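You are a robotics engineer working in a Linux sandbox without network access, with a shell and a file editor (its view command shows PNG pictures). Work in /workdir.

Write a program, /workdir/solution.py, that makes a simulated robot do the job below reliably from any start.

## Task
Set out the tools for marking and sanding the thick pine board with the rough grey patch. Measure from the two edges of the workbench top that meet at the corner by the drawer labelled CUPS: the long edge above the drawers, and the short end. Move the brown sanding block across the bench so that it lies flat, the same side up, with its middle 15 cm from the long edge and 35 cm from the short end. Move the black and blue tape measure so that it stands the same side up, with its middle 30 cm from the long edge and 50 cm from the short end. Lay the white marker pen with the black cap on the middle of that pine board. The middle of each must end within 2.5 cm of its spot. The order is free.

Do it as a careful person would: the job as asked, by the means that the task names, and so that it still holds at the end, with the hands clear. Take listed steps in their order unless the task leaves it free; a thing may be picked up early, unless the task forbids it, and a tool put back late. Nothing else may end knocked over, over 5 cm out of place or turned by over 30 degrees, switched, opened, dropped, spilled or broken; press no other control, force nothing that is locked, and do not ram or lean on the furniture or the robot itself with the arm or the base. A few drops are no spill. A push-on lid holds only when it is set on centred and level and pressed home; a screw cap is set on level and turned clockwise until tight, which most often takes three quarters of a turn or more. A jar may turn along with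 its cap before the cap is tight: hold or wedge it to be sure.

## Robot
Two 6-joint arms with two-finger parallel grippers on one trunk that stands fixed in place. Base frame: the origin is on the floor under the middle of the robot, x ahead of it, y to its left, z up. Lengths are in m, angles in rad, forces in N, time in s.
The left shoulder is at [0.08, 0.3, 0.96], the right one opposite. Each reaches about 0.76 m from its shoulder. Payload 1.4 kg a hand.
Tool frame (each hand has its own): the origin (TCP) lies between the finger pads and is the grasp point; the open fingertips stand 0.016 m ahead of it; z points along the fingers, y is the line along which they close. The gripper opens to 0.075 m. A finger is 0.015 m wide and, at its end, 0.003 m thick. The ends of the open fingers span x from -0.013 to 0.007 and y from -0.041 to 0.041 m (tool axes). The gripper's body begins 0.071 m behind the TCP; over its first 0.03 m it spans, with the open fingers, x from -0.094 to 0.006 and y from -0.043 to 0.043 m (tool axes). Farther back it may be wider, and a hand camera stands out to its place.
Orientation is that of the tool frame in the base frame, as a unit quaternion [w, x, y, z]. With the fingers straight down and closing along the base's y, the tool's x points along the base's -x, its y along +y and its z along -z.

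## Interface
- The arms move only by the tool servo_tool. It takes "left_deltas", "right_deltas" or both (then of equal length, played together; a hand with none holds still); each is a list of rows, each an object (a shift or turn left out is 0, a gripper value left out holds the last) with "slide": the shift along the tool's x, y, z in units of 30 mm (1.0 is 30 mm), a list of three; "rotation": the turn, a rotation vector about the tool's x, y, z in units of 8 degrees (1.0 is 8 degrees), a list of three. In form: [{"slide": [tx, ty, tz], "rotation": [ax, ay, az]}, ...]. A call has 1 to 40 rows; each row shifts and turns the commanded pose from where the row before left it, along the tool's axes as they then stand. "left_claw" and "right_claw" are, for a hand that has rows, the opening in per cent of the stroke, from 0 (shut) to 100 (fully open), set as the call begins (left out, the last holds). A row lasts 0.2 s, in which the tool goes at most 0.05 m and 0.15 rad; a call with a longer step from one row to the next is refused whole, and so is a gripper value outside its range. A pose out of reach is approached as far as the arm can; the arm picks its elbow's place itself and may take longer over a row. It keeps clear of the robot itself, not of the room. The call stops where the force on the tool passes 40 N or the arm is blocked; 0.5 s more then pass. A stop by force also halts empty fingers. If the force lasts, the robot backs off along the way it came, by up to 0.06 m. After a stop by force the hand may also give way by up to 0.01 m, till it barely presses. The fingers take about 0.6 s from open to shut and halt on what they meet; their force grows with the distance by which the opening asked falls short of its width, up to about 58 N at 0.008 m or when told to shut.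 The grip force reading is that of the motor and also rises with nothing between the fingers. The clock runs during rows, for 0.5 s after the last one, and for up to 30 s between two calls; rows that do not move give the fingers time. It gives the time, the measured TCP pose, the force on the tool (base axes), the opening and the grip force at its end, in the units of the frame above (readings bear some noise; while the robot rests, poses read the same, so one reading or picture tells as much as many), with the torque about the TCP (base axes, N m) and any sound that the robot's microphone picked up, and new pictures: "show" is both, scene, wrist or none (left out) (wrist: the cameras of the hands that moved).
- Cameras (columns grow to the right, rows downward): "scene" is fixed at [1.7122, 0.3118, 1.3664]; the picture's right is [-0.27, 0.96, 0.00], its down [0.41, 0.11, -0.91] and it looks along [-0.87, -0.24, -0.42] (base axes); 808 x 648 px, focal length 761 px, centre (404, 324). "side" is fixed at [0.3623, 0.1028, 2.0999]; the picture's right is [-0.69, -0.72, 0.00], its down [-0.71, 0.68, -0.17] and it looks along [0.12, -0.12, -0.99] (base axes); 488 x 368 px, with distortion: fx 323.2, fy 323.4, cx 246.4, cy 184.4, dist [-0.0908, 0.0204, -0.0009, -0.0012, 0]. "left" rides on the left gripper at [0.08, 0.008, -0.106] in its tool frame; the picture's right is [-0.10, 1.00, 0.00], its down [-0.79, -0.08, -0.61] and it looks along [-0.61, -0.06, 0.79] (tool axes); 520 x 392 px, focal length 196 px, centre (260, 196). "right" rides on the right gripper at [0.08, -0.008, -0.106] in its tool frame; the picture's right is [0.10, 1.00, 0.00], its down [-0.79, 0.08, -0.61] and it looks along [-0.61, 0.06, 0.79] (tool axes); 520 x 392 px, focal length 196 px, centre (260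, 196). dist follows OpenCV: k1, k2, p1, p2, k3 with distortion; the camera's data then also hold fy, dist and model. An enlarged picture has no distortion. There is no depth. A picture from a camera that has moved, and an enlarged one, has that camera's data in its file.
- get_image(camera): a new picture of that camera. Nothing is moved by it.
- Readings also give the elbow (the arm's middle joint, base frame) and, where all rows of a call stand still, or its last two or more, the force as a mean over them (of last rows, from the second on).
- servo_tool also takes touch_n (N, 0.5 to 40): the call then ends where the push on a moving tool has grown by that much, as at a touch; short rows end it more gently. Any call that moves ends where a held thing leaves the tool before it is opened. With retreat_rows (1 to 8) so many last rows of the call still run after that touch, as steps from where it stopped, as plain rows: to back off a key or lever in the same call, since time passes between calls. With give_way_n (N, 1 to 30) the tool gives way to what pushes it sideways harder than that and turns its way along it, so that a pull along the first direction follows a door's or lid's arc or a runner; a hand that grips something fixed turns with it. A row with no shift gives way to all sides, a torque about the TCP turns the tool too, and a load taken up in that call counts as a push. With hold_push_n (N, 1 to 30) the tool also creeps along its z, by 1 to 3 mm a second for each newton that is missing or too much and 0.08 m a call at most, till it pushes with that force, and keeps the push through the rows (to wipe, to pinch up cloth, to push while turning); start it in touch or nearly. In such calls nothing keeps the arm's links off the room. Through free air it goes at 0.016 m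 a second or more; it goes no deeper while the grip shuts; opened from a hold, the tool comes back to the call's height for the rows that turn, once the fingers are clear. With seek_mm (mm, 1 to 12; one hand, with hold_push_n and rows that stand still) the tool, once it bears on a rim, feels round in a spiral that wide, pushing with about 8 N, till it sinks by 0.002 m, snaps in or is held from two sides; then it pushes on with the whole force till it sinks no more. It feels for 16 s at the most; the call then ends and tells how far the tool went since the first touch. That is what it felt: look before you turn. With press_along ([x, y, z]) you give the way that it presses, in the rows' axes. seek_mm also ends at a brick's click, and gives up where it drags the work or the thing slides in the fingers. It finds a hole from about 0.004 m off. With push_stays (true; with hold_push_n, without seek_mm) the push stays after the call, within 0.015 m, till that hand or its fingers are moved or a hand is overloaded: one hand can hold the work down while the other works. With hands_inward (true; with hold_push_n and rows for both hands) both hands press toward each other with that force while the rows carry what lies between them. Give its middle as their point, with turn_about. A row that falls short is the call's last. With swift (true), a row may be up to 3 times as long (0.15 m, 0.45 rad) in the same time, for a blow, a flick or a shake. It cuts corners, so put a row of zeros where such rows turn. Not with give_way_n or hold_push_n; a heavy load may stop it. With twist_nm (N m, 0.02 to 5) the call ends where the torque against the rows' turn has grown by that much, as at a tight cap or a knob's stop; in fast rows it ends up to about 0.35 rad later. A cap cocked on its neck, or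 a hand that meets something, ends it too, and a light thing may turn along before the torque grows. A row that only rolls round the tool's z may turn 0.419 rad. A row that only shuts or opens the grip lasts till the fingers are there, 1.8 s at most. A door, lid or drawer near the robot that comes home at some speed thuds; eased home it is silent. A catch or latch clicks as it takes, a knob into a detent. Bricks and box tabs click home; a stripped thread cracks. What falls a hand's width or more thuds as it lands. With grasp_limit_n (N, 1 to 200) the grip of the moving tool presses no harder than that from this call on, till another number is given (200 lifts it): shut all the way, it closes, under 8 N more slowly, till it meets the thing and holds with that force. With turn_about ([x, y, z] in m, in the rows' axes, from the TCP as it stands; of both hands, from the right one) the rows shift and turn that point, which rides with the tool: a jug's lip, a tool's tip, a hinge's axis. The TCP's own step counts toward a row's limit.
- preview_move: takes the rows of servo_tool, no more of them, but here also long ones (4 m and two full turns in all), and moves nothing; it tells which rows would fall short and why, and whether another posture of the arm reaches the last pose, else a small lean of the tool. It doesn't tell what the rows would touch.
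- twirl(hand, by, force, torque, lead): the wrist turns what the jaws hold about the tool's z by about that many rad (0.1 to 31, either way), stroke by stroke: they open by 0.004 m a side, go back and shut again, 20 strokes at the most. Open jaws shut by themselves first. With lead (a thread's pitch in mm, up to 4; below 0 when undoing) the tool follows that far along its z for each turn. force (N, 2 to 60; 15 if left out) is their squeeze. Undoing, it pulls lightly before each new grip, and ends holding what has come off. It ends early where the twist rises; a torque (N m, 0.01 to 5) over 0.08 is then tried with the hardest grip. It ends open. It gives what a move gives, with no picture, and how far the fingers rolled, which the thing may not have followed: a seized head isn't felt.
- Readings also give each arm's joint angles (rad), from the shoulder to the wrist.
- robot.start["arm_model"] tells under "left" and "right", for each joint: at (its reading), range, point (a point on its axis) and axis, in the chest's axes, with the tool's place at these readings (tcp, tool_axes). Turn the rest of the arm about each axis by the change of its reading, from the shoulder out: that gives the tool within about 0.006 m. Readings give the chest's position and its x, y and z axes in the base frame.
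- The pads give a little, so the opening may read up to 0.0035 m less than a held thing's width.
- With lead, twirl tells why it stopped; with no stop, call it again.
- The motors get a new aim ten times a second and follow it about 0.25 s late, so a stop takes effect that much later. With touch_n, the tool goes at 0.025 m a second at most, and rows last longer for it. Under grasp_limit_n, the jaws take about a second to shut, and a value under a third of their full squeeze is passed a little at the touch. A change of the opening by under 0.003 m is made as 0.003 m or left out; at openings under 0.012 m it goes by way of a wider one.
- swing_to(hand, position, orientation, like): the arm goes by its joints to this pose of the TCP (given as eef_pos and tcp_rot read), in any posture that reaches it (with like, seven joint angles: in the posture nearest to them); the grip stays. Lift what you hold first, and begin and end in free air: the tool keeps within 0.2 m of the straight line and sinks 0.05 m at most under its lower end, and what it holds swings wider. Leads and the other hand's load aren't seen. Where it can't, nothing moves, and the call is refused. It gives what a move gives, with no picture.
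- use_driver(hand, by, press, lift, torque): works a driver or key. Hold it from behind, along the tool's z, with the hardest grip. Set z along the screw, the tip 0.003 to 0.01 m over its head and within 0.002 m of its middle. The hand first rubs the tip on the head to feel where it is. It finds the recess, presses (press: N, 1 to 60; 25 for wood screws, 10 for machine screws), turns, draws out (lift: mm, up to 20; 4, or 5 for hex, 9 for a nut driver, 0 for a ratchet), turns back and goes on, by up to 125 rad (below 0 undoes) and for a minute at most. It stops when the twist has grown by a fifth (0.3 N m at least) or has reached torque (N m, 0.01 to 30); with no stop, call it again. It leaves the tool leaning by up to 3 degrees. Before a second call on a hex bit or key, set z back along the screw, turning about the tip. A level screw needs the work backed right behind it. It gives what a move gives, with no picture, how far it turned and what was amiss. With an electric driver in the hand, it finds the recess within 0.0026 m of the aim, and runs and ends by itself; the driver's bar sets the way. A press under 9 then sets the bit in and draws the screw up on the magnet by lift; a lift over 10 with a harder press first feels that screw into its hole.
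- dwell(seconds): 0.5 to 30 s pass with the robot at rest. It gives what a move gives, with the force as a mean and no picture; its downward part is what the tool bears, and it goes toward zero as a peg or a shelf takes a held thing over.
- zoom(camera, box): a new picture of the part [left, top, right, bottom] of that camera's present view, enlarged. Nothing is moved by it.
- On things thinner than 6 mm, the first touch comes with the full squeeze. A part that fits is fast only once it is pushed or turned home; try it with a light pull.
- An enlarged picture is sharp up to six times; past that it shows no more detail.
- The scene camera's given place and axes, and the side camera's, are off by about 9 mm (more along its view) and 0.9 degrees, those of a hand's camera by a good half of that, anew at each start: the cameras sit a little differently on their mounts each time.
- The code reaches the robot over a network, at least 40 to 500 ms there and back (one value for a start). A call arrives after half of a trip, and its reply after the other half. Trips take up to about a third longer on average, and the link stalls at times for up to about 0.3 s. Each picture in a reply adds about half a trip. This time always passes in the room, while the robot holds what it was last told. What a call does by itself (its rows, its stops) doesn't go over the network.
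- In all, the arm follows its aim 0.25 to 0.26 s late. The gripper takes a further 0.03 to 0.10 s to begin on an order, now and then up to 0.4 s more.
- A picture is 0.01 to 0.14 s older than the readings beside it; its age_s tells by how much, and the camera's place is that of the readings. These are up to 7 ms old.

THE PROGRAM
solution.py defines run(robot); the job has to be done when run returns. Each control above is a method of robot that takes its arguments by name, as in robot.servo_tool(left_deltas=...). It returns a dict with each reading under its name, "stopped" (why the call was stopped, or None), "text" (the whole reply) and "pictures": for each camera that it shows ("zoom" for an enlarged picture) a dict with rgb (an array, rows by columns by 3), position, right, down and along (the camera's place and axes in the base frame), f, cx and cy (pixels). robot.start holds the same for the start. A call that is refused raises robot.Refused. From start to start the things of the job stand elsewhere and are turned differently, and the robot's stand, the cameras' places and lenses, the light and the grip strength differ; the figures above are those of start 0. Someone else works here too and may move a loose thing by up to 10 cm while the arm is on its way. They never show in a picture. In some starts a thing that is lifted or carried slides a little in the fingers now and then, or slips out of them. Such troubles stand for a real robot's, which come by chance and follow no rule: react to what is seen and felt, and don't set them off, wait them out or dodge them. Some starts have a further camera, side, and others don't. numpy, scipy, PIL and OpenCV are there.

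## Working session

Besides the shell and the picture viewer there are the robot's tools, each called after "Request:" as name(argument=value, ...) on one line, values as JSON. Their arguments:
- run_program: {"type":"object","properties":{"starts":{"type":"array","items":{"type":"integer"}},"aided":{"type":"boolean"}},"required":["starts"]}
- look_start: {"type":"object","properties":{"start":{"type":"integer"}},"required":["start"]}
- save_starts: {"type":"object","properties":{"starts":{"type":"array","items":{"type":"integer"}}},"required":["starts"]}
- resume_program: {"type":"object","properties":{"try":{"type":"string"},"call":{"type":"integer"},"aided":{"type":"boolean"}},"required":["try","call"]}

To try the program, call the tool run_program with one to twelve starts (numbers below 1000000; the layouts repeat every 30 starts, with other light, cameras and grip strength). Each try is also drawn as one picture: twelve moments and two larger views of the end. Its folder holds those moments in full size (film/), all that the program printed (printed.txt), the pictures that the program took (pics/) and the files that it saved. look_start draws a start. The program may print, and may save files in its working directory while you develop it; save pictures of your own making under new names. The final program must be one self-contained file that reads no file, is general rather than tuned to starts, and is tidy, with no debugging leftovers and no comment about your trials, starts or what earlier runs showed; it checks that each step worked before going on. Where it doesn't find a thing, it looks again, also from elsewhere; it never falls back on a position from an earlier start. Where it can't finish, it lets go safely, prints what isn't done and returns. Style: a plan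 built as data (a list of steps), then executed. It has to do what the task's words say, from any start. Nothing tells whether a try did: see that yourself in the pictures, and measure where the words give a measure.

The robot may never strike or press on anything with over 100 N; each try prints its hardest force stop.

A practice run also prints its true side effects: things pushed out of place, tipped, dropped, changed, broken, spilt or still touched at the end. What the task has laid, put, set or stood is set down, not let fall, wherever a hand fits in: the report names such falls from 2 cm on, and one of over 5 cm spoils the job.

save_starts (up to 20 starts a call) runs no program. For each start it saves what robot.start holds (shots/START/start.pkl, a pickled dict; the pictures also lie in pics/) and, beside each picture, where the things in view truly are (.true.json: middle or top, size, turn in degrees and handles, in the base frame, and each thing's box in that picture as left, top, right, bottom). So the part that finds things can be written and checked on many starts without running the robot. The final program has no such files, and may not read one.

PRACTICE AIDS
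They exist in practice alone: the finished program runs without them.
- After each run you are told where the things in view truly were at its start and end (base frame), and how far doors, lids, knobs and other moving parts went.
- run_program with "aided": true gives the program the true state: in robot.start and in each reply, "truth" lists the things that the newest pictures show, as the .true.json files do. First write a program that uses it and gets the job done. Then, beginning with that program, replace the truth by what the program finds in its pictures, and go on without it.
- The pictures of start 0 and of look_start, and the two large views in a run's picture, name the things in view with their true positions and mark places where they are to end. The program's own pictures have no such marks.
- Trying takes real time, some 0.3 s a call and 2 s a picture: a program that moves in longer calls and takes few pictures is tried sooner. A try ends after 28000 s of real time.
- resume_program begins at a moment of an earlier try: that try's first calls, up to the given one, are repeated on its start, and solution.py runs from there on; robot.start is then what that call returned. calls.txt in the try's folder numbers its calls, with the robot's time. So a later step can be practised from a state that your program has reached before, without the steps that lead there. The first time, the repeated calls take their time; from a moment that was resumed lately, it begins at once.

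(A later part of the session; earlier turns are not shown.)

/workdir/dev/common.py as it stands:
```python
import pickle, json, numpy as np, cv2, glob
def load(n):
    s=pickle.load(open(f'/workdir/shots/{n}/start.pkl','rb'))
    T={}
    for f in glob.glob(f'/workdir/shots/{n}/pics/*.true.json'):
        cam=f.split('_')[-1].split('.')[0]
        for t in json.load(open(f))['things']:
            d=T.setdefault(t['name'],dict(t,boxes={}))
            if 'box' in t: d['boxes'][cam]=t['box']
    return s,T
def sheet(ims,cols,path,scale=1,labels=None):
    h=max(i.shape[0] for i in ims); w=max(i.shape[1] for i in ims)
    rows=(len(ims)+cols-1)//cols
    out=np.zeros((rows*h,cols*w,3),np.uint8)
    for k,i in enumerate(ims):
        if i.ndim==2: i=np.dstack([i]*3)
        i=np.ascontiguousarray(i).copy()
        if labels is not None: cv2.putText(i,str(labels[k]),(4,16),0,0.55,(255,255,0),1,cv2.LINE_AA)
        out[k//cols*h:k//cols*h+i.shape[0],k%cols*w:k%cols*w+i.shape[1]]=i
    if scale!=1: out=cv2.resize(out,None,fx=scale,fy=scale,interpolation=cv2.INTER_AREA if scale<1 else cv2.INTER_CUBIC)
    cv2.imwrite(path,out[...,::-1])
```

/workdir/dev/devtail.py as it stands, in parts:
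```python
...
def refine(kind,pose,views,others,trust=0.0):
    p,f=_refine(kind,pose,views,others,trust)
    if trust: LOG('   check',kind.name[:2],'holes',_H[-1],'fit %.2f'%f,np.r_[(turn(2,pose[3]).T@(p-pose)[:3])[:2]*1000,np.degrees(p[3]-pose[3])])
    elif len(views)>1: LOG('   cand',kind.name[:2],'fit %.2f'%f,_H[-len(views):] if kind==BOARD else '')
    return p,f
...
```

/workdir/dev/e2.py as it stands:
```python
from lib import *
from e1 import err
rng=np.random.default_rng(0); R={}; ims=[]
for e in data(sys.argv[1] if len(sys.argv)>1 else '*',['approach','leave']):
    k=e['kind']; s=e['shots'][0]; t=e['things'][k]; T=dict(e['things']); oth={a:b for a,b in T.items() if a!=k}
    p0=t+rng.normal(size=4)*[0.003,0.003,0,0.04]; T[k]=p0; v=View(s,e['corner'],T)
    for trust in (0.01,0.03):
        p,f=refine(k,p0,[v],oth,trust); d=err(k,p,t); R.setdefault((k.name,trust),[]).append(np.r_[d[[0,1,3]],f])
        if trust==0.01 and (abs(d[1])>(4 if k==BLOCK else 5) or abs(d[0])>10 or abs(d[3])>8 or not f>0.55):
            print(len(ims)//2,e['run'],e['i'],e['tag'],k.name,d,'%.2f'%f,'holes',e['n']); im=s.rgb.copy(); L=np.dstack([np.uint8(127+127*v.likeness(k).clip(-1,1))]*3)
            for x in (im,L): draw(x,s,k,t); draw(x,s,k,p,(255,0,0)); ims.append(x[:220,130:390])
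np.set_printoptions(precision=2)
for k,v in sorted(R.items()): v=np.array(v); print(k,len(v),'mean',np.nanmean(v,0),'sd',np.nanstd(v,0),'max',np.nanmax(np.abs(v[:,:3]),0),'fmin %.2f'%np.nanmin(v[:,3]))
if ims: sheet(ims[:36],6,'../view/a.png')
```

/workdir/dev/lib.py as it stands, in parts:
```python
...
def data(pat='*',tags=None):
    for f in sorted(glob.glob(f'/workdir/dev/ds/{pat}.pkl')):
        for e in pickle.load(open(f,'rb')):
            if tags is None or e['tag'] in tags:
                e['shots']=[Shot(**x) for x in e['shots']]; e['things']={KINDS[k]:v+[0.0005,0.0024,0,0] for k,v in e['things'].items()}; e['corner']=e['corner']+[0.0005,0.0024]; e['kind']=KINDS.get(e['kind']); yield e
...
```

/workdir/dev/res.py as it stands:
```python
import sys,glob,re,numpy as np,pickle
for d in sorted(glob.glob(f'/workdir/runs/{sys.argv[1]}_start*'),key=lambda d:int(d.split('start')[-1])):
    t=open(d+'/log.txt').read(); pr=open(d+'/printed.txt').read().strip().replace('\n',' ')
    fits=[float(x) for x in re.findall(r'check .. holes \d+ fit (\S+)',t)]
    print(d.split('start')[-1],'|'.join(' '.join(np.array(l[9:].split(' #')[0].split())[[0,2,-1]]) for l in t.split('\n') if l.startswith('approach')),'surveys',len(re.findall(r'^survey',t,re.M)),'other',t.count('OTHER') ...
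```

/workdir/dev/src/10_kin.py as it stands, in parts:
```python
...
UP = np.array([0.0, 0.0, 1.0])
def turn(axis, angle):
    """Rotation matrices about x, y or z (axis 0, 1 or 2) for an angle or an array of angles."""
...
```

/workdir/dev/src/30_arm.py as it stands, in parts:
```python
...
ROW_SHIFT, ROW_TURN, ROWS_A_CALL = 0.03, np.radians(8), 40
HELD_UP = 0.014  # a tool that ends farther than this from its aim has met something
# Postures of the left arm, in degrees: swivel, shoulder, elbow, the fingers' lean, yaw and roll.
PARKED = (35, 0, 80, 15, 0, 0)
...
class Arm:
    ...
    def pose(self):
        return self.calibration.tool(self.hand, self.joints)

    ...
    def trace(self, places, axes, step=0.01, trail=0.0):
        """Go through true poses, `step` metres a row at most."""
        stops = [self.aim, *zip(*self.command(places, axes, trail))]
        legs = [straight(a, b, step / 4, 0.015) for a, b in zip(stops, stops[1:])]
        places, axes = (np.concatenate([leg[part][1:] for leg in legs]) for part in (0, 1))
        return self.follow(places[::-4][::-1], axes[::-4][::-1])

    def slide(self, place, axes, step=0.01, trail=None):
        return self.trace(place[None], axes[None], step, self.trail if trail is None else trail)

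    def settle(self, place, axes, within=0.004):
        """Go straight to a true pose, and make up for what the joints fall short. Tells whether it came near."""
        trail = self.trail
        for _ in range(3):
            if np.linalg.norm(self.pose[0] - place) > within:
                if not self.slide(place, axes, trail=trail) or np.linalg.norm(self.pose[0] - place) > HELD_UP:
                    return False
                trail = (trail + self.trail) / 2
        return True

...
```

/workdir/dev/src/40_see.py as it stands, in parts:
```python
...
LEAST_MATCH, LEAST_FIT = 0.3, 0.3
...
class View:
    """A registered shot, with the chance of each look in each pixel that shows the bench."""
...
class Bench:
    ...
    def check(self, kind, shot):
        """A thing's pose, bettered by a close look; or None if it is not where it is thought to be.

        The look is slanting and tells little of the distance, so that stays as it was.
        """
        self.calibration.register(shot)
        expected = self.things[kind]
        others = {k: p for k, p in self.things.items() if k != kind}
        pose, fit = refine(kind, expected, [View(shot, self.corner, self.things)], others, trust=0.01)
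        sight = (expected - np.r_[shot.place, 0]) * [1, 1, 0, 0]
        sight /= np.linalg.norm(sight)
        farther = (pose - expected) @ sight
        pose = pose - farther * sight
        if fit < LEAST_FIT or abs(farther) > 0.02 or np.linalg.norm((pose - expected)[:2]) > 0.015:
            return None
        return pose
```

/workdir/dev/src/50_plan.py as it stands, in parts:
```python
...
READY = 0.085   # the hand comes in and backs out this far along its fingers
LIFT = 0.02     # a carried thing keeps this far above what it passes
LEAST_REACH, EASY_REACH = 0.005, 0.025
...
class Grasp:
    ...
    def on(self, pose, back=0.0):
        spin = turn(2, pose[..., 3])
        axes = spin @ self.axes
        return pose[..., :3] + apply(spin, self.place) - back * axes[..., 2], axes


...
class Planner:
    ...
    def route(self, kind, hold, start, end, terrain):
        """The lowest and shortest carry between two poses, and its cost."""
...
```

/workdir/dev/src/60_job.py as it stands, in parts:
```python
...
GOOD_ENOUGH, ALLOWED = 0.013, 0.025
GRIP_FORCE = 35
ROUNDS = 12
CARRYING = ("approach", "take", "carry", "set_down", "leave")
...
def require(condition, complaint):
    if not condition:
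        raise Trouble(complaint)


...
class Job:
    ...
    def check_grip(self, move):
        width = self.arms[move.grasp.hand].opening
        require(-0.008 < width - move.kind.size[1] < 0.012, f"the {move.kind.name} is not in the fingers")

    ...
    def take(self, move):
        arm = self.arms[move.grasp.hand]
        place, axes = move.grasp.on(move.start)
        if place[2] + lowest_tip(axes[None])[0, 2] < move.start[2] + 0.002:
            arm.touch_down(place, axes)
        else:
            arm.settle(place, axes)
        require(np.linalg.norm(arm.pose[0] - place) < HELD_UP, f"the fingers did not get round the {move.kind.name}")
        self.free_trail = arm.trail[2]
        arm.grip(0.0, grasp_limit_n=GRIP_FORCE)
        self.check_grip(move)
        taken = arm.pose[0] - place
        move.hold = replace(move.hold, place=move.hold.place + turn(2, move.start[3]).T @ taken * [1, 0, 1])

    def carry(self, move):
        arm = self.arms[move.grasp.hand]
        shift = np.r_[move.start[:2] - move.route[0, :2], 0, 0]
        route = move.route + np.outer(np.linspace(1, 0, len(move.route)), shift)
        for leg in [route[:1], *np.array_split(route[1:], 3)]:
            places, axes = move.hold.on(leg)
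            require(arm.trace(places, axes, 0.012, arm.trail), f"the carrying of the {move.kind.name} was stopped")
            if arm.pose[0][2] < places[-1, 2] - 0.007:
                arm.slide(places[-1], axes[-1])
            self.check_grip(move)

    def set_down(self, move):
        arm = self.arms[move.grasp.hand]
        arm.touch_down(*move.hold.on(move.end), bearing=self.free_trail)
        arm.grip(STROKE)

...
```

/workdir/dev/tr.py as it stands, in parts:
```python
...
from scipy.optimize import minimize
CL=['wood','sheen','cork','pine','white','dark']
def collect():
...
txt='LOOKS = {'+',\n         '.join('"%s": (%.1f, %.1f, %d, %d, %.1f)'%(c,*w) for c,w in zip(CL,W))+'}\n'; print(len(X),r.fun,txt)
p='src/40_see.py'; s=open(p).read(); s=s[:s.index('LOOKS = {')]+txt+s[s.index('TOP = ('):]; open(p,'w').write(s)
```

Request:
run_program(starts=[150,152,153,156,157,158], aided=true)

```text
start 150: the program ran to its end; ended at 296 s after 153 calls; force stops 0; side effects: none; picture: runs/010_start150/film.png
truly, at the start (base frame, m): marker pen middle [0.377, -0.264, 0.909], turned 0.0 degrees; pine board middle [0.641, -0.332, 0.909], turned -124.0 degrees; tape measure middle [0.474, 0.034, 0.933], turned -90.0 degrees; workbench top [0.9, -0.52, 0.9], turned -90.0 degrees; sanding block middle [0.534, 0.125, 0.915], turned 0.0 degrees; workbench end top [0.8, 0.3, 0.9], turned -90.0 degrees; kitchen scale tare button middle [0.394, 0.335, 0.919], slid to -0.0 (shut 0.0, open 0.002); kitchen scale middle [0.48, 0.39, 0.909], turned -90.0 degrees; cups drawer middle [0.514, 0.184, 0.746], slid to 0.0 (shut 0.0, open 0.33); dial middle [0.68, 0.44, 0.948], turned to 0.0 degrees (shut 0.0, open 355.0); kitchen timer middle [0.68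, 0.44, 0.917], turned -75.0 degrees; tools drawer middle [0.514, -0.606, 0.746], slid to 0.0 (shut 0.0, open 0.33)
truly, at the end (base frame, m): marker pen middle [0.645, -0.333, 0.928], turned -15.0 degrees; pine board middle [0.64, -0.332, 0.909], turned -125.0 degrees; tape measure middle [0.612, 0.01, 0.933], turned -149.0 degrees; workbench top [0.9, -0.52, 0.9], turned -90.0 degrees; sanding block middle [0.471, 0.158, 0.915], turned -1.0 degrees; workbench end top [0.8, 0.3, 0.9], turned -90.0 degrees; kitchen scale tare button middle [0.394, 0.335, 0.919], slid to -0.0 (shut 0.0, open 0.002); kitchen scale middle [0.48, 0.39, 0.909], turned -90.0 degrees; dial middle [0.68, 0.44, 0.948], turned to 0.0 degrees (shut 0.0, open 355.0); kitchen timer middle [0.68, 0.44, 0.917], turned -75.0 degrees; tools drawer middle [0.514, -0.606, 0.746], slid to 0.0 (shut 0.0, open 0.33)
truly, parts that move: kitchen scale tare button slides from 0 (shut) to 2 (open) mm: -0 at the start, -0 to -0 on the way, -0 at the end; cups drawer slides from 0 (shut) to 330 (open) mm: 0 at the start, 0 to 0 on the way, 0 at the end; dial turns from 0 (shut) to 355 (open) degrees: 0 at the start, 0 to 0 on the way, 0 at the end; tools drawer slides from 0 (shut) to 330 (open) mm: 0 at the start, 0 to 0 on the way, 0 at the end; tape drawer slides from 0 (shut) to 330 (open) mm: 0 at the start, 0 to 0 on the way, 0 at the end
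Looking again: the right hand was held up.

start 152: the program ran to its end; ended at 448 s after 216 calls; force stops 0; side effects: none; picture: runs/010_start152/film.png
truly, at the start (base frame, m): marker pen middle [0.418, -0.228, 0.909], turned 0.0 degrees; pine board middle [0.64, -0.244, 0.909], turned -167.0 degrees; tape measure middle [0.535, 0.034, 0.933], turned -90.0 degrees; workbench top [0.9, -0.47, 0.9], turned -90.0 degrees; sanding block middle [0.623, 0.222, 0.915], turned 0.0 degrees; workbench end top [0.8, 0.35, 0.9], turned -90.0 degrees; kitchen scale tare button middle [0.394, 0.385, 0.919], slid to -0.0 (shut 0.0, open 0.002); kitchen scale middle [0.48, 0.44, 0.909], turned -90.0 degrees; cups drawer middle [0.514, 0.234, 0.746], slid to 0.0 (shut 0.0, open 0.33); tools drawer middle [0.514, -0.556, 0.746], slid to 0.0 (shut 0.0, open 0.33); dial middle [0.68, 0.49, 0.948], turned to 0.0 degrees (shut 0.0, open 355.0); kitchen timer middle [0.68, 0.49, 0.917], turned -75.0 degrees
truly, at the end (base frame, m): marker pen middle [0.643, -0.245, 0.929], turned 1.0 degrees; pine board middle [0.64, -0.246, 0.909], turned -167.0 degrees; tape measure middle [0.601, 0.059, 0.933], turned -46.0 degrees; workbench top [0.9, -0.47, 0.9], turned -90.0 degrees; sanding block middle [0.462, 0.208, 0.915], turned 0.0 degrees; workbench end top [0.8, 0.35, 0.9], turned -90.0 degrees; kitchen scale tare button middle [0.394, 0.385, 0.919], slid to -0.0 (shut 0.0, open 0.002); kitchen scale middle [0.48, 0.44, 0.909], turned -90.0 degrees; tools drawer middle [0.514, -0.556, 0.746], slid to 0.0 (shut 0.0, open 0.33); dial middle [0.68, 0.49, 0.948], turned to 0.0 degrees (shut 0.0, open 355.0); kitchen timer middle [0.68, 0.49, 0.917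], turned -75.0 degrees
truly, parts that move: kitchen scale tare button slides from 0 (shut) to 2 (open) mm: -0 at the start, -0 to -0 on the way, -0 at the end; cups drawer slides from 0 (shut) to 330 (open) mm: 0 at the start, 0 to 0 on the way, 0 at the end; tools drawer slides from 0 (shut) to 330 (open) mm: 0 at the start, 0 to 0 on the way, 0 at the end; dial turns from 0 (shut) to 355 (open) degrees: 0 at the start, 0 to 0 on the way, 0 at the end; tape drawer slides from 0 (shut) to 330 (open) mm: 0 at the start, 0 to 0 on the way, 0 at the end
Looking again: the carrying of the marker pen was stopped.
Looking again: the marker pen is not where it was put.

start 153: the program ran to its end; ended at 224 s after 121 calls; force stops 0; side effects: none; picture: runs/010_start153/film.png
truly, at the start (base frame, m): marker pen middle [0.506, -0.231, 0.909], turned 0.0 degrees; pine board middle [0.611, -0.367, 0.909], turned -174.0 degrees; tape measure middle [0.472, -0.1, 0.933], turned -90.0 degrees; workbench top [0.9, -0.52, 0.9], turned -90.0 degrees; sanding block middle [0.65, 0.163, 0.915], turned 0.0 degrees; workbench end top [0.8, 0.3, 0.9], turned -90.0 degrees; kitchen scale tare button middle [0.394, 0.335, 0.919], slid to -0.0 (shut 0.0, open 0.002); kitchen scale middle [0.48, 0.39, 0.909], turned -90.0 degrees; cups drawer middle [0.514, 0.184, 0.746], slid to 0.0 (shut 0.0, open 0.33); dial middle [0.68, 0.44, 0.948], turned to 0.0 degrees (shut 0.0, open 355.0); kitchen timer middle [0.68, 0.44, 0.917], turned -75.0 degrees; tools drawer middle [0.514, -0.606, 0.746], slid to 0.0 (shut 0.0, open 0.33)
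truly, at the end (base frame, m): marker pen middle [0.613, -0.368, 0.928], turned 0.0 degrees; pine board middle [0.611, -0.368, 0.909], turned -174.0 degrees; tape measure middle [0.613, 0.0, 0.933], turned -60.0 degrees; workbench top [0.9, -0.52, 0.9], turned -90.0 degrees; sanding block middle [0.462, 0.157, 0.915], turned 1.0 degrees; workbench end top [0.8, 0.3, 0.9], turned -90.0 degrees; kitchen scale tare button middle [0.394, 0.335, 0.919], slid to -0.0 (shut 0.0, open 0.002); kitchen scale middle [0.48, 0.39, 0.909], turned -90.0 degrees; dial middle [0.68, 0.44, 0.948], turned to 0.0 degrees (shut 0.0, open 355.0); kitchen timer middle [0.68, 0.44, 0.917], turned -75.0 degrees; tools drawer middle [0.514, -0.606, 0.746], slid to 0.0 (shut 0.0, open 0.33)
truly, parts that move: kitchen scale tare button slides from 0 (shut) to 2 (open) mm: -0 at the start, -0 to -0 on the way, -0 at the end; cups drawer slides from 0 (shut) to 330 (open) mm: 0 at the start, 0 to 0 on the way, 0 at the end; dial turns from 0 (shut) to 355 (open) degrees: 0 at the start, 0 to 0 on the way, 0 at the end; tools drawer slides from 0 (shut) to 330 (open) mm: 0 at the start, 0 to 0 on the way, 0 at the end; tape drawer slides from 0 (shut) to 330 (open) mm: 0 at the start, 0 to 0 on the way, 0 at the end

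start 156: the program ran to its end; ended at 261 s after 149 calls; force stops 0; side effects: none; picture: runs/010_start156/film.png
truly, at the start (base frame, m): marker pen middle [0.459, -0.202, 0.909], turned 0.0 degrees; pine board middle [0.686, -0.132, 0.909], turned 168.0 degrees; tape measure middle [0.491, 0.187, 0.933], turned -90.0 degrees; workbench top [0.95, -0.42, 0.9], turned -90.0 degrees; sanding block middle [0.6, 0.232, 0.915], turned 0.0 degrees; workbench end top [0.85, 0.4, 0.9], turned -90.0 degrees; kitchen scale tare button middle [0.444, 0.435, 0.919], slid to -0.0 (shut 0.0, open 0.002); cups drawer middle [0.564, 0.284, 0.746], slid to 0.0 (shut 0.0, open 0.33); kitchen scale middle [0.53, 0.49, 0.909], turned -90.0 degrees; tape drawer middle [0.564, -0.111, 0.746], slid to 0.0 (shut 0.0, open 0.33); tools drawer middle [0.564, -0.506, 0.746], slid to 0.0 (shut 0.0, open 0.33)
truly, at the end (base frame, m): marker pen middle [0.687, -0.133, 0.928], turned 15.0 degrees; pine board middle [0.686, -0.132, 0.909], turned 168.0 degrees; tape measure middle [0.668, 0.104, 0.933], turned -16.0 degrees; workbench top [0.95, -0.42, 0.9], turned -90.0 degrees; sanding block middle [0.516, 0.257, 0.915], turned 0.0 degrees; workbench end top [0.85, 0.4, 0.9], turned -90.0 degrees; kitchen scale tare button middle [0.444, 0.435, 0.919], slid to -0.0 (shut 0.0, open 0.002); kitchen scale middle [0.53, 0.49, 0.909], turned -90.0 degrees; tools drawer middle [0.564, -0.506, 0.746], slid to 0.0 (shut 0.0, open 0.33)
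truly, parts that move: kitchen scale tare button slides from 0 (shut) to 2 (open) mm: -0 at the start, -0 to -0 on the way, -0 at the end; cups drawer slides from 0 (shut) to 330 (open) mm: 0 at the start, 0 to 0 on the way, 0 at the end; tape drawer slides from 0 (shut) to 330 (open) mm: 0 at the start, 0 to 0 on the way, 0 at the end; tools drawer slides from 0 (shut) to 330 (open) mm: 0 at the start, 0 to 0 on the way, 0 at the end; dial turns from 0 (shut) to 355 (open) degrees: 0 at the start, 0 to 0 on the way, 0 at the end
Looking again: the sanding block is no longer where it was.

start 157: the program ran to its end; ended at 232 s after 121 calls; force stops 0; side effects: none; picture: runs/010_start157/film.png
truly, at the start (base frame, m): marker pen middle [0.42, -0.059, 0.909], turned 0.0 degrees; pine board middle [0.628, -0.249, 0.909], turned -149.0 degrees; tape measure middle [0.45, 0.04, 0.933], turned -90.0 degrees; workbench top [0.9, -0.47, 0.9], turned -90.0 degrees; sanding block middle [0.713, 0.206, 0.915], turned 0.0 degrees; workbench end top [0.8, 0.35, 0.9], turned -90.0 degrees; kitchen scale middle [0.48, 0.44, 0.909], turned -90.0 degrees; cups drawer middle [0.514, 0.234, 0.746], slid to 0.0 (shut 0.0, open 0.33); tools drawer middle [0.514, -0.556, 0.746], slid to 0.0 (shut 0.0, open 0.33); dial middle [0.68, 0.49, 0.948], turned to 0.0 degrees (shut 0.0, open 355.0); kitchen timer middle [0.68, 0.49, 0.917], turned -75.0 degrees
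truly, at the end (base frame, m): marker pen middle [0.631, -0.252, 0.928], turned 0.0 degrees; pine board middle [0.628, -0.25, 0.909], turned -149.0 degrees; tape measure middle [0.614, 0.052, 0.933], turned -60.0 degrees; workbench top [0.9, -0.47, 0.9], turned -90.0 degrees; sanding block middle [0.464, 0.205, 0.915], turned 2.0 degrees; workbench end top [0.8, 0.35, 0.9], turned -90.0 degrees; kitchen scale tare button middle [0.394, 0.385, 0.919], slid to -0.0 (shut 0.0, open 0.002); kitchen scale middle [0.48, 0.44, 0.909], turned -90.0 degrees; tools drawer middle [0.514, -0.556, 0.746], slid to 0.0 (shut 0.0, open 0.33); dial middle [0.68, 0.49, 0.948], turned to 0.0 degrees (shut 0.0, open 355.0); kitchen timer middle [0.68, 0.49, 0.917], turned -75.0 degrees
truly, parts that move: cups drawer slides from 0 (shut) to 330 (open) mm: 0 at the start, 0 to 0 on the way, 0 at the end; tools drawer slides from 0 (shut) to 330 (open) mm: 0 at the start, 0 to 0 on the way, 0 at the end; dial turns from 0 (shut) to 355 (open) degrees: 0 at the start, 0 to 0 on the way, 0 at the end; kitchen scale tare button slides from 0 (shut) to 2 (open) mm: -0 at the start, -0 to -0 on the way, -0 at the end; tape drawer slides from 0 (shut) to 330 (open) mm: 0 at the start, 0 to 0 on the way, 0 at the end

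start 158: the program ran to its end; ended at 216 s after 122 calls; force stops 0; side effects: none; picture: runs/010_start158/film.png
truly, at the start (base frame, m): marker pen middle [0.399, 0.042, 0.909], turned 0.0 degrees; pine board middle [0.576, -0.194, 0.909], turned -17.0 degrees; tape measure middle [0.475, 0.121, 0.933], turned -90.0 degrees; workbench top [0.9, -0.47, 0.9], turned -90.0 degrees; sanding block middle [0.587, 0.188, 0.915], turned 0.0 degrees; workbench end top [0.8, 0.35, 0.9], turned -90.0 degrees; kitchen scale middle [0.48, 0.44, 0.909], turned -90.0 degrees; cups drawer middle [0.514, 0.234, 0.746], slid to 0.0 (shut 0.0, open 0.33); tools drawer middle [0.514, -0.556, 0.746], slid to 0.0 (shut 0.0, open 0.33); dial middle [0.68, 0.49, 0.948], turned to 0.0 degrees (shut 0.0, open 355.0); kitchen timer middle [0.68, 0.49, 0.917], turned -75.0 degrees
truly, at the end (base frame, m): marker pen middle [0.577, -0.196, 0.928], turned 0.0 degrees; pine board middle [0.576, -0.195, 0.909], turned -18.0 degrees; tape measure middle [0.611, 0.063, 0.933], turned -135.0 degrees; workbench top [0.9, -0.47, 0.9], turned -90.0 degrees; sanding block middle [0.462, 0.206, 0.915], turned 0.0 degrees; workbench end top [0.8, 0.35, 0.9], turned -90.0 degrees; kitchen scale tare button middle [0.394, 0.385, 0.919], slid to -0.0 (shut 0.0, open 0.002); kitchen scale middle [0.48, 0.44, 0.909], turned -90.0 degrees; tools drawer middle [0.514, -0.556, 0.746], slid to 0.0 (shut 0.0, open 0.33); dial middle [0.68, 0.49, 0.948], turned to 0.0 degrees (shut 0.0, open 355.0); kitchen timer middle [0.68, 0.49, 0.917], turned -75.0 degrees
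truly, parts that move: cups drawer slides from 0 (shut) to 330 (open) mm: 0 at the start, 0 to 0 on the way, 0 at the end; tools drawer slides from 0 (shut) to 330 (open) mm: 0 at the start, 0 to 0 on the way, 0 at the end; dial turns from 0 (shut) to 355 (open) degrees: 0 at the start, 0 to 0 on the way, 0 at the end; kitchen scale tare button slides from 0 (shut) to 2 (open) mm: -0 at the start, -0 to -0 on the way, -0 at the end; tape drawer slides from 0 (shut) to 330 (open) mm: 0 at the start, 0 to 0 on the way, 0 at the end
```

```bash
cd /workdir/dev; python res.py 010; grep -B9 -A3 '^let_go' ../runs/010_start150/log.txt | cut -c1-150; echo; grep -B12 -A14 -m1 '^let_go' ../runs/010_start152/log.txt | cut -c1-170; ls ../runs/010_start152; (python lib.py ../runs/010_start* >/dev/null 2>&1 &)
```

```text
150 ta L54 h20R|ta L45 h20R|sa L27 h20L|ma L39 h39R surveys 3 other 0 !! 0 fit [0.77, 0.85] the right hand was held up.
152 ta L51 h20L|sa L39 h20L|ma L42 h39R|ma L36 h39R|ma L42 h39R surveys 4 other 0 !! 1 fit [0.63, 0.78] the carrying of the marker pen was stopped. the marker pen is not where it was put.
153 ta L54 h20L|sa L45 h20L|ma L33 h39R surveys 2 other 0 !! 0 fit [0.45, 0.51] 
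156 ta L51 h20L|sa L30 h20L|sa L27 h20L|ma L48 h39R surveys 3 other 0 !! 0 fit [0.47, 0.87] the sanding block is no longer where it was.
157 ta L51 h20L|sa L48 h20L|ma L39 h39R surveys 2 other 0 !! 0 fit [0.67, 0.76] 
158 ta L54 h20R|sa L33 h20L|ma L27 h39R surveys 2 other 0 !! 0 fit [0.69, 0.86] 
   cand ma fit 0.88 
   found True pi[ 332. -836.   -0.   56.] ta[ 165. -471.   -0.   92.] sa[ 222. -381.    0.    1.] ma[  66. -769.   -0.    0.]
   seen-true pi[1. 6.] ta[1. 5.] sa[-2.  4.] ma[-1.  5.]
approach ta c0.5 L54 o0 z36 y92>60 h20R #22
   check ta holes 3 fit 0.91 [ 0.   0.5 -1.6]
     #24 err [ 2.9  0.7 -8.1] [-0.3  0.5 -0.2] z 78.1 trail [-1.1  2.4  4.2] F [6.6 0.4 1.5] open 75.0
     #25 err [ 0.7  2.  -4.8] [-0.2  0.4 -0.1] z 81.4 trail [-0.4  0.7  4.9] F [4.  1.7 0.9] open 75.0
     #26 err [ 0.6  0.9 -4.1] [-0.3  0.5 -0.3] z 82.1 trail [-0.8  0.7  6.6] F [ 2.  -0.4 -1.3] open 75.0
     #27 err [-1.5 -0.2 17. ] [ 0.6 -0.9  0.1] z 78.2 trail [  0.8   1.  -10.7] F [ 0.3 -1.1  1.8] open 75.0
let_go
     #28 err [-2.5  1.2 -7.9] [-0.7  1.   0.2] z 78.3 trail [ 2.3 -1.3  8.1] F [7.2 2.8 1.2] open 75.0
     grip 75.0 0N z 78.5
survey  #30 

take  #86
     #86 err [-4.6 -0.3 -7.5] [ 0.   0.6 -0.2] z 16.4 trail [5.4 0.3 2.8] F [-4.2  0.3 -1.4] open 75.1
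     #87 err [1.2 0.3 2.2] [ 0.1  0.3 -0.2] z 16.1 trail [4.2 0.1 0.5] F [-3.6 -0.1 -1.2] open 75.1
     #88 err [0.8 0.2 5.6] [ 0.1  0.3 -0.2] z 15.5 trail [ 4.6  0.2 -3. ] F [-2.5  0.6  3.2] open 75.1
     #89 err [1.5 0.3 0.9] [ 0.1  0.2 -0.2] z 16.4 trail [3.9 0.  1.8] F [-4.   0.1 -0.8] open 75.1
     grip 15.9 33N z 18.1
   true [-223.2   13.8    9. ] 0.0 0
carry  #92
     #92 err [-1.1 -1.  -6.4] [-0.1  0.8  0.1] z 50.7 trail [2.7 0.4 6.6] F [-0.3  0.6 -2.5] open 15.9
     #93 err [-0.   0.3  7.3] [ 0.2 -0.1 -0.2] z 64.4 trail [ 2.8  0.2 -0.8] F [-4.2 -0.7 -1.7] open 15.9
   !! 94 stopped in row 5 (right hand): the held thing left the tool; the commanded pose is now the measured one
     #94 err [-28.4   3.4   2. ] [ 0.1 -0.3 -0.2] z 59.1 trail [0. 0. 0.] F [ 0.6 -0.2  0.4] open 0.0
let_go
     #95 err [ 3.4 -0.8 -2.2] [-0.1 -0.2  0.2] z 76.9 trail [-3.5  0.8  2.2] F [4.2 0.8 0.2] open 0.0
     grip 74.7 0N z 75.9
survey  #97 
   cand pi fit 0.66 [12, 10, 10, 13, 12, 7, 11, 19]
   cand ta fit 0.87 
   cand ta fit -0.02 
   cand ta fit -0.24 
   cand sa fit 0.91 
   cand ma fit 0.75 
   found True pi[ 330. -801.   -0.   13.] ta[ 293. -497.   -0.  135.] sa[ 153. -348.    0.    0.] ma[ 218. -810.   -0.   -4.]
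   seen-true pi[0. 3.] ta[2. 4.] sa[1. 4.] ma[6. 2.]
approach ma c0.5 L36 o24 z16 y-4>0 h39R #118
   check ma holes 3 fit 0.82 [-2.   2.   0.4]
     #120 err [ 1.4 -0.5 -1. ] [ 0.3 -0.4 -0.1] z 84.2 trail [ 0.5  1.8 -3.4] F [ 0.5 -0.1  2.1] open 74.7
calls.txt
film
film.png
log.pkl
log.txt
pics
printed.txt
solution.py
```

```bash
cd /workdir/dev; awk '/^survey  #97/{f=1} f' ../runs/010_start152/log.txt | grep -v cand | sed -n '2,48p' | cut -c1-135 | grep -E 'true|check|^[a-z]|grip|found|#1(3[3-9]|4[0-5])'; grep -m1 -B1 -A3 'left the tool' ../runs/010_start152/calls.txt | cut -c1-200
```

```text
   found True pi[ 330. -801.   -0.   13.] ta[ 293. -497.   -0.  135.] sa[ 153. -348.    0.    0.] ma[ 218. -810.   -0.   -4.]
   seen-true pi[0. 3.] ta[2. 4.] sa[1. 4.] ma[6. 2.]
approach ma c0.5 L36 o24 z16 y-4>0 h39R #118
   check ma holes 3 fit 0.82 [-2.   2.   0.4]
   check ma holes 3 fit 0.83 [-2.  -0.5 -0.4]
   true [-118.2  -11.    23. ] -3.0 97
take  #125
     grip 15.5 33N z 17.2
   true [-118.2  -12.    23. ] -3.0 91
carry  #133
     #133 err [ -1.1  -0.3 -10.2] [-0.3  1.1 -0.1] z 45.9 trail [1.6 0.7 9.8] F [ 0.7  0.2 -3.5] open 15.5
     #134 err [ 0.6 -0.1  0.7] [-0.3  1.1 -0.1] z 56.9 trail [1.1 0.8 9.1] F [ 0.9  0.  -2.1] open 15.5
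     #135 err [-0.4  1.2 11.2] [-0.2 -0.4 -0.5] z 67.4 trail [ 1.6 -0.4 -2.1] F [-5.1 -0.9 -1.6] open 15.5
     #136 err [ 0.1 -0.7 -0.6] [ 0.1 -0.2 -0.3] z 55.5 trail [ 1.5  0.3 -1.5] F [-6.9 -0.7 -2.2] open 15.5
     #137 err [-0.   1.6  0.9] [-0.1 -0.3 -0.4] z 57.1 trail [ 1.4 -1.3 -2.4] F [-7.5 -1.1 -3.1] open 15.5
   true [-7.2 -4.  64. ] 1.0 91
set_down  #139
     #139 err [-0.5 -0.5 -0. ] [-0.2  0.1 -0.4] z 44.1 trail [ 1.9 -0.8 -2.4] F [-4.2 -0.1  0.3] open 15.5
     #140 err [ 0.9 -0.4  1.8] [-0.1 -0.1 -0.4] z 36.0 trail [ 1.  -0.5 -4.2] F [1.2 0.1 1.8] open 15.5
     #141 err [ 2.  -0.2  4.8] [-0.1 -0.4 -0.4] z 35.0 trail [-0.1 -0.6 -7.2] F [5.  1.1 4.5] open 15.5
     #142 err [ 2.  -0.2  0.5] [-0.1 -0.4 -0.4] z 35.5 trail [-2.1 -0.3  0.5] F [4.  0.9 1.4] open 15.5
     grip 74.7 0N z 35.5
   true [-6.2 11.  29. ] 5.0 36
leave  #145
     #145 err [ 3.7 -1.5 -5.5] [0.  0.2 0.3] z 98.5 trail [-3.7  1.6  5.5] F [4.5 0.1 1.5] open 74.7
   check ma holes 3 fit 0.94 [-6.  16.   4.7]
let_go
survey  #147 
   found True pi[ 330. -800.   -0.   13.] ta[ 293. -497.   -0.  136.] sa[ 152. -348.    0.    0.] ma[ 325. -785.   19.    4.]
   seen-true pi[0. 4.] ta[2. 4.] sa[0. 4.] ma[1. 5.]
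approach ma c0.2 L42 o0 z16 y4>0 h39R #168
   check ma holes 3 fit 0.90 [-1.   1.   1.3]
   check ma holes 2 fit 0.91 [-0.5 -1.  -0.4]
   true [-6.1 10.5 29. ] 5.0 36
take  #174
```

View /workdir/runs/010_start152/film.png

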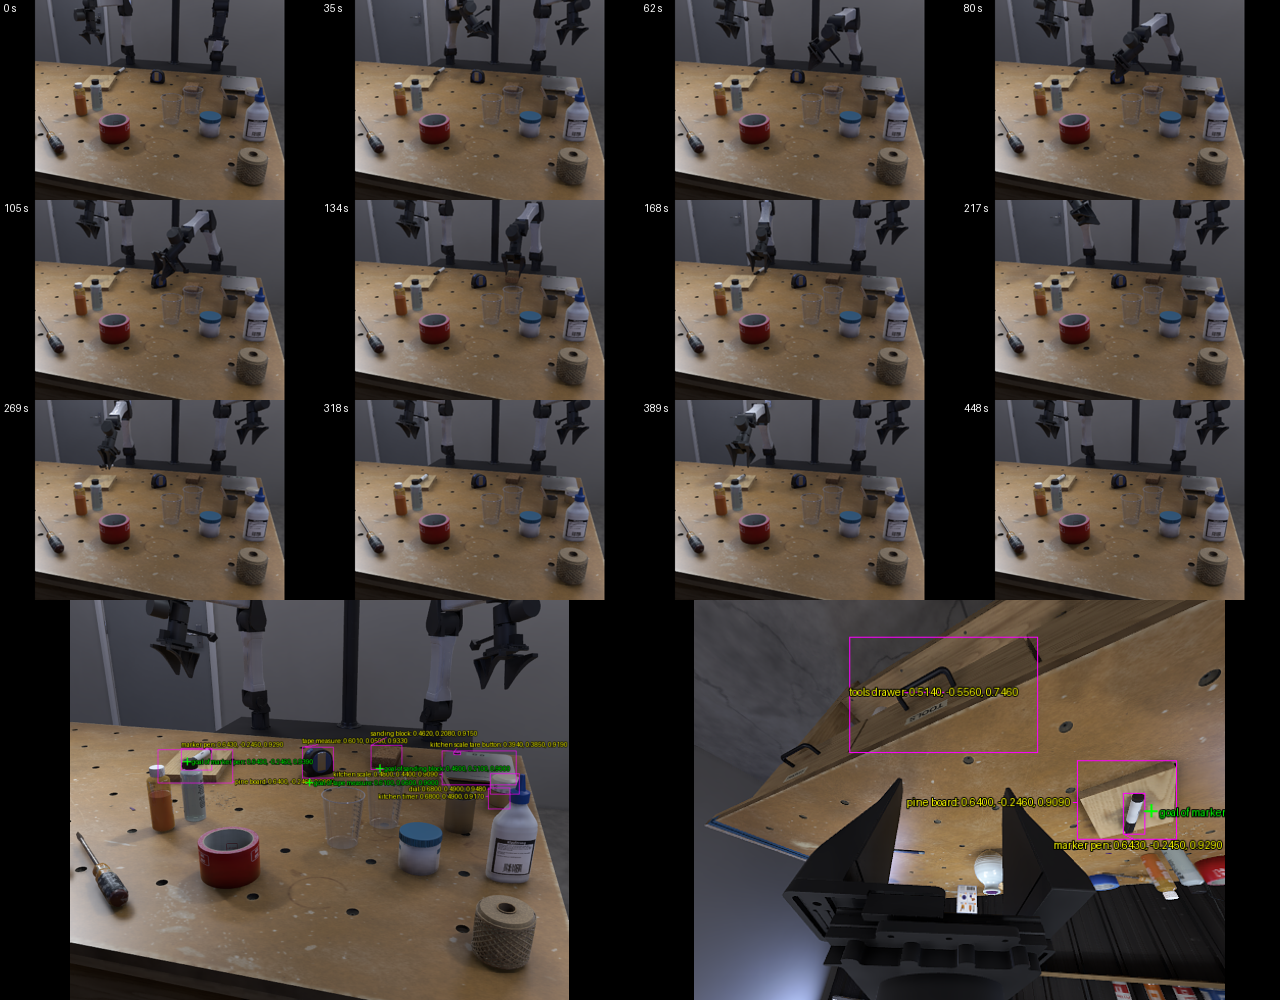

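```bash
cd /workdir/dev; python - <<'E'
p='src/30_arm.py'; s=open(p).read()
s=s.replace("HELD_UP = 0.014  # a tool that ends farther than this from its aim has met something\n","HELD_UP = 0.019  # an empty hand that trails its command by more than this has met something\n")
s=s.replace("or np.linalg.norm(self.pose[0] - place) > HELD_UP:","or np.linalg.norm(self.trail) > HELD_UP:")
s=s.replace("Tells whether it came near.","Tells whether it was free to.")
open(p,'w').write(s)
p='src/60_job.py'; s=open(p).read()
s=s.replace("np.linalg.norm(arm.pose[0] - place) < HELD_UP","np.linalg.norm(arm.pose[0] - place) < ARRIVED")
s=s.replace("GRIP_FORCE = 35\n","ARRIVED = 0.012  # how near the hand has to come to its place on a thing\nGRIP_FORCE = 35\n")
a=s.index("        for leg in [route[:1]"); b=s.index("    def set_down")
s=s[:a]+'''        easing = 0.0
        for leg in [route[:1], *np.array_split(route[1:], 4)]:
            places, axes = move.hold.on(leg)
            height = arm.pose[0][2]
            through = arm.trace(places, axes, 0.012, arm.trail - easing * UP)
            if through and arm.pose[0][2] < places[-1, 2] - 0.006:
                through = arm.slide(places[-1], axes[-1])
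            self.check_grip(move)
            require(through, f"the carrying of the {move.kind.name} was stopped")
            # The friction that holds a rising arm back lets go once it moves on.
            easing = 0.003 if arm.pose[0][2] > height + 0.005 else 0.0

'''+s[b:]
open(p,'w').write(s)
p='src/50_plan.py'; s=open(p).read()
s=s.replace("LIFT = 0.02     #","LIFT = 0.016    #")
open(p,'w').write(s)
E
cat > e4.py <<'E'
from lib import *
rng=np.random.default_rng(0); R={}
for e in data('*',['approach']):
    k=e['kind']; s=e['shots'][0]; t=e['things'][k]; oth={a:b for a,b in e['things'].items() if a!=k}
    for d in (0.002,rng.uniform(0.015,0.04),rng.uniform(0.04,0.1)):
        a=rng.uniform(0,6.3); p0=t+[d*np.cos(a),d*np.sin(a),0,rng.normal()*0.02]; v=View(s,e['corner'],{**oth,k:p0})
        p,f=refine(k,p0,[v],oth,0.01); u=(p0-np.r_[s.place,0])*[1,1,0,0]; u/=np.linalg.norm(u); far=(p-p0)@u; p=p-far*u
        ok=abs(far)<0.02 and np.linalg.norm((p-p0)[:2])<0.015; E=turn(2,t[3]).T@(p-t)[:3]*1000
        R.setdefault(k.name,[]).append((d,ok,f,*E[:2],far))
np.set_printoptions(precision=2)
for k,v in R.items():
    v=np.array(v); same=v[:,0]<0.003; print(k,same.sum(),'unmoved: rejected',(v[same,1]==0).sum(),'low fits',np.sort(v[same,2])[:4])
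    bad=~same&(v[:,1]>0)&(v[:,2]>0.1)&((np.abs(v[:,3])>22)|(np.abs(v[:,4])>6)); print('  moved but passed:',bad.sum(),'of',(~same).sum(),[('%.2f %.0f %.0f'%tuple(x[2:5])) for x in v[bad]][:14])
E
sleep 45; ls ds | wc -l; python e4.py
```

```text
18
tape measure 41 unmoved: rejected 0 low fits [0.84 0.84 0.86 0.87]
  moved but passed: 2 of 82 ['0.98 -35 -6', '0.91 25 8']
sanding block 59 unmoved: rejected 0 low fits [0.49 0.5  0.53 0.55]
  moved but passed: 3 of 118 ['0.90 -14 9', '0.68 24 1', '0.51 -23 4']
marker pen 45 unmoved: rejected 0 low fits [0.73 0.77 0.8  0.82]
  moved but passed: 2 of 90 ['0.43 -39 0', '0.81 26 1']
```

```bash
cd /workdir/dev; python - <<'E'
p='src/40_see.py'; s=open(p).read()
s=s.replace("""        pose = pose - farther * sight
        if fit < LEAST_FIT or abs(farther) > 0.02 or np.linalg.norm((pose - expected)[:2]) > 0.015:""","""        pose = pose - np.clip(farther, -0.008, 0.008) * sight
        if fit < LEAST_FIT or np.linalg.norm((pose - expected)[:2]) > 0.014:""")
s=s.replace("The look is slanting and tells little of the distance, so that stays as it was.","The look is slanting and tells little of the distance, so small changes in that are ignored.")
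open(p,'w').write(s)
E
python tr.py new | tail -8; python e2.py | tail -6 | grep '0.01)' & python e1.py > e1.out; wait; grep -v '^   sd' e1.out; cat src/*.py devtail.py > ../solution.py
```

```text
 [0.029 0.023 0.001 0.042 0.905]]
178680 0.11148929479751936 LOOKS = {"wood": (0.0, 0.0, 0, 0, 0.0),
         "sheen": (5.3, -4.1, -11, 66, -7.3),
         "cork": (-1.0, 14.1, 1, 265, -0.1),
         "pine": (-2.1, 9.5, 5, -83, -1.3),
         "white": (-10.1, 2.7, -27, -110, 0.3),
         "dark": (-9.8, -12.9, -45, -35, 1.5)}

('marker pen', 0.01) 64 mean [-0.99  1.02 -0.33  0.91] sd [2.85 1.32 0.56 0.04] max [10.22  4.2   2.05] fmin 0.78
('sanding block', 0.01) 84 mean [ 2.83  0.28 -0.03  0.77] sd [1.37 1.44 1.28 0.13] max [8.51 5.25 3.46] fmin 0.46
('tape measure', 0.01) 60 mean [1.58 1.23 0.4  0.92] sd [2.65 1.46 2.75 0.04] max [13.65  6.44  6.18] fmin 0.84Traceback (most recent call last):
  File "/workdir/dev/e1.py", line 11, in <module>
    p0,m=search(k,views,c,floor); import lib; sc,P=lib.DEBUG
    ^^^^
ValueError: not enough values to unpack (expected 2, got 1)
```

```bash
cd /workdir/dev; sed -i 's/p0,m=search(k,views,c,floor);/p0,m=search(k,views,c,floor)[0];/' e1.py; sed -i "s/CL=\['wood','sheen'/CL=['marked wood','smooth wood'/" tr.py; sed -i 's/"wood"/"marked wood"/; s/"sheen"/"smooth wood"/' src/40_see.py; grep -n 'wood"' src/40_see.py; cat src/*.py devtail.py > ../solution.py; python e1.py '010*' | grep -E 'max|corner|2nd|start'
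```

```text
7:LOOKS = {"marked wood": (0.0, 0.0, 0, 0, 0.0),
8:         "smooth wood": (5.3, -4.1, -11, 66, -7.3),
136:        self.bare = self.chance["marked wood"] + self.chance["smooth wood"]
010_start152 117 marker pen [  5.8  -0.6 -14.   -0.8] [  2.9  -0.8 -14.    3. ] 0.78 0.76
corner [ 0.4  -3.49] [1.28 4.46]
   max [ 2.23  2.9  -0.    3.16  0.87  0.58  0.9 ]
   max [2.13 1.55 0.   3.13 0.94 0.23 0.92]
   max [ 5.85  3.88 -0.    0.42  0.86  0.42  0.94]
   max [ 0.68  1.21 -0.    0.86  0.87  0.24  0.78]
```

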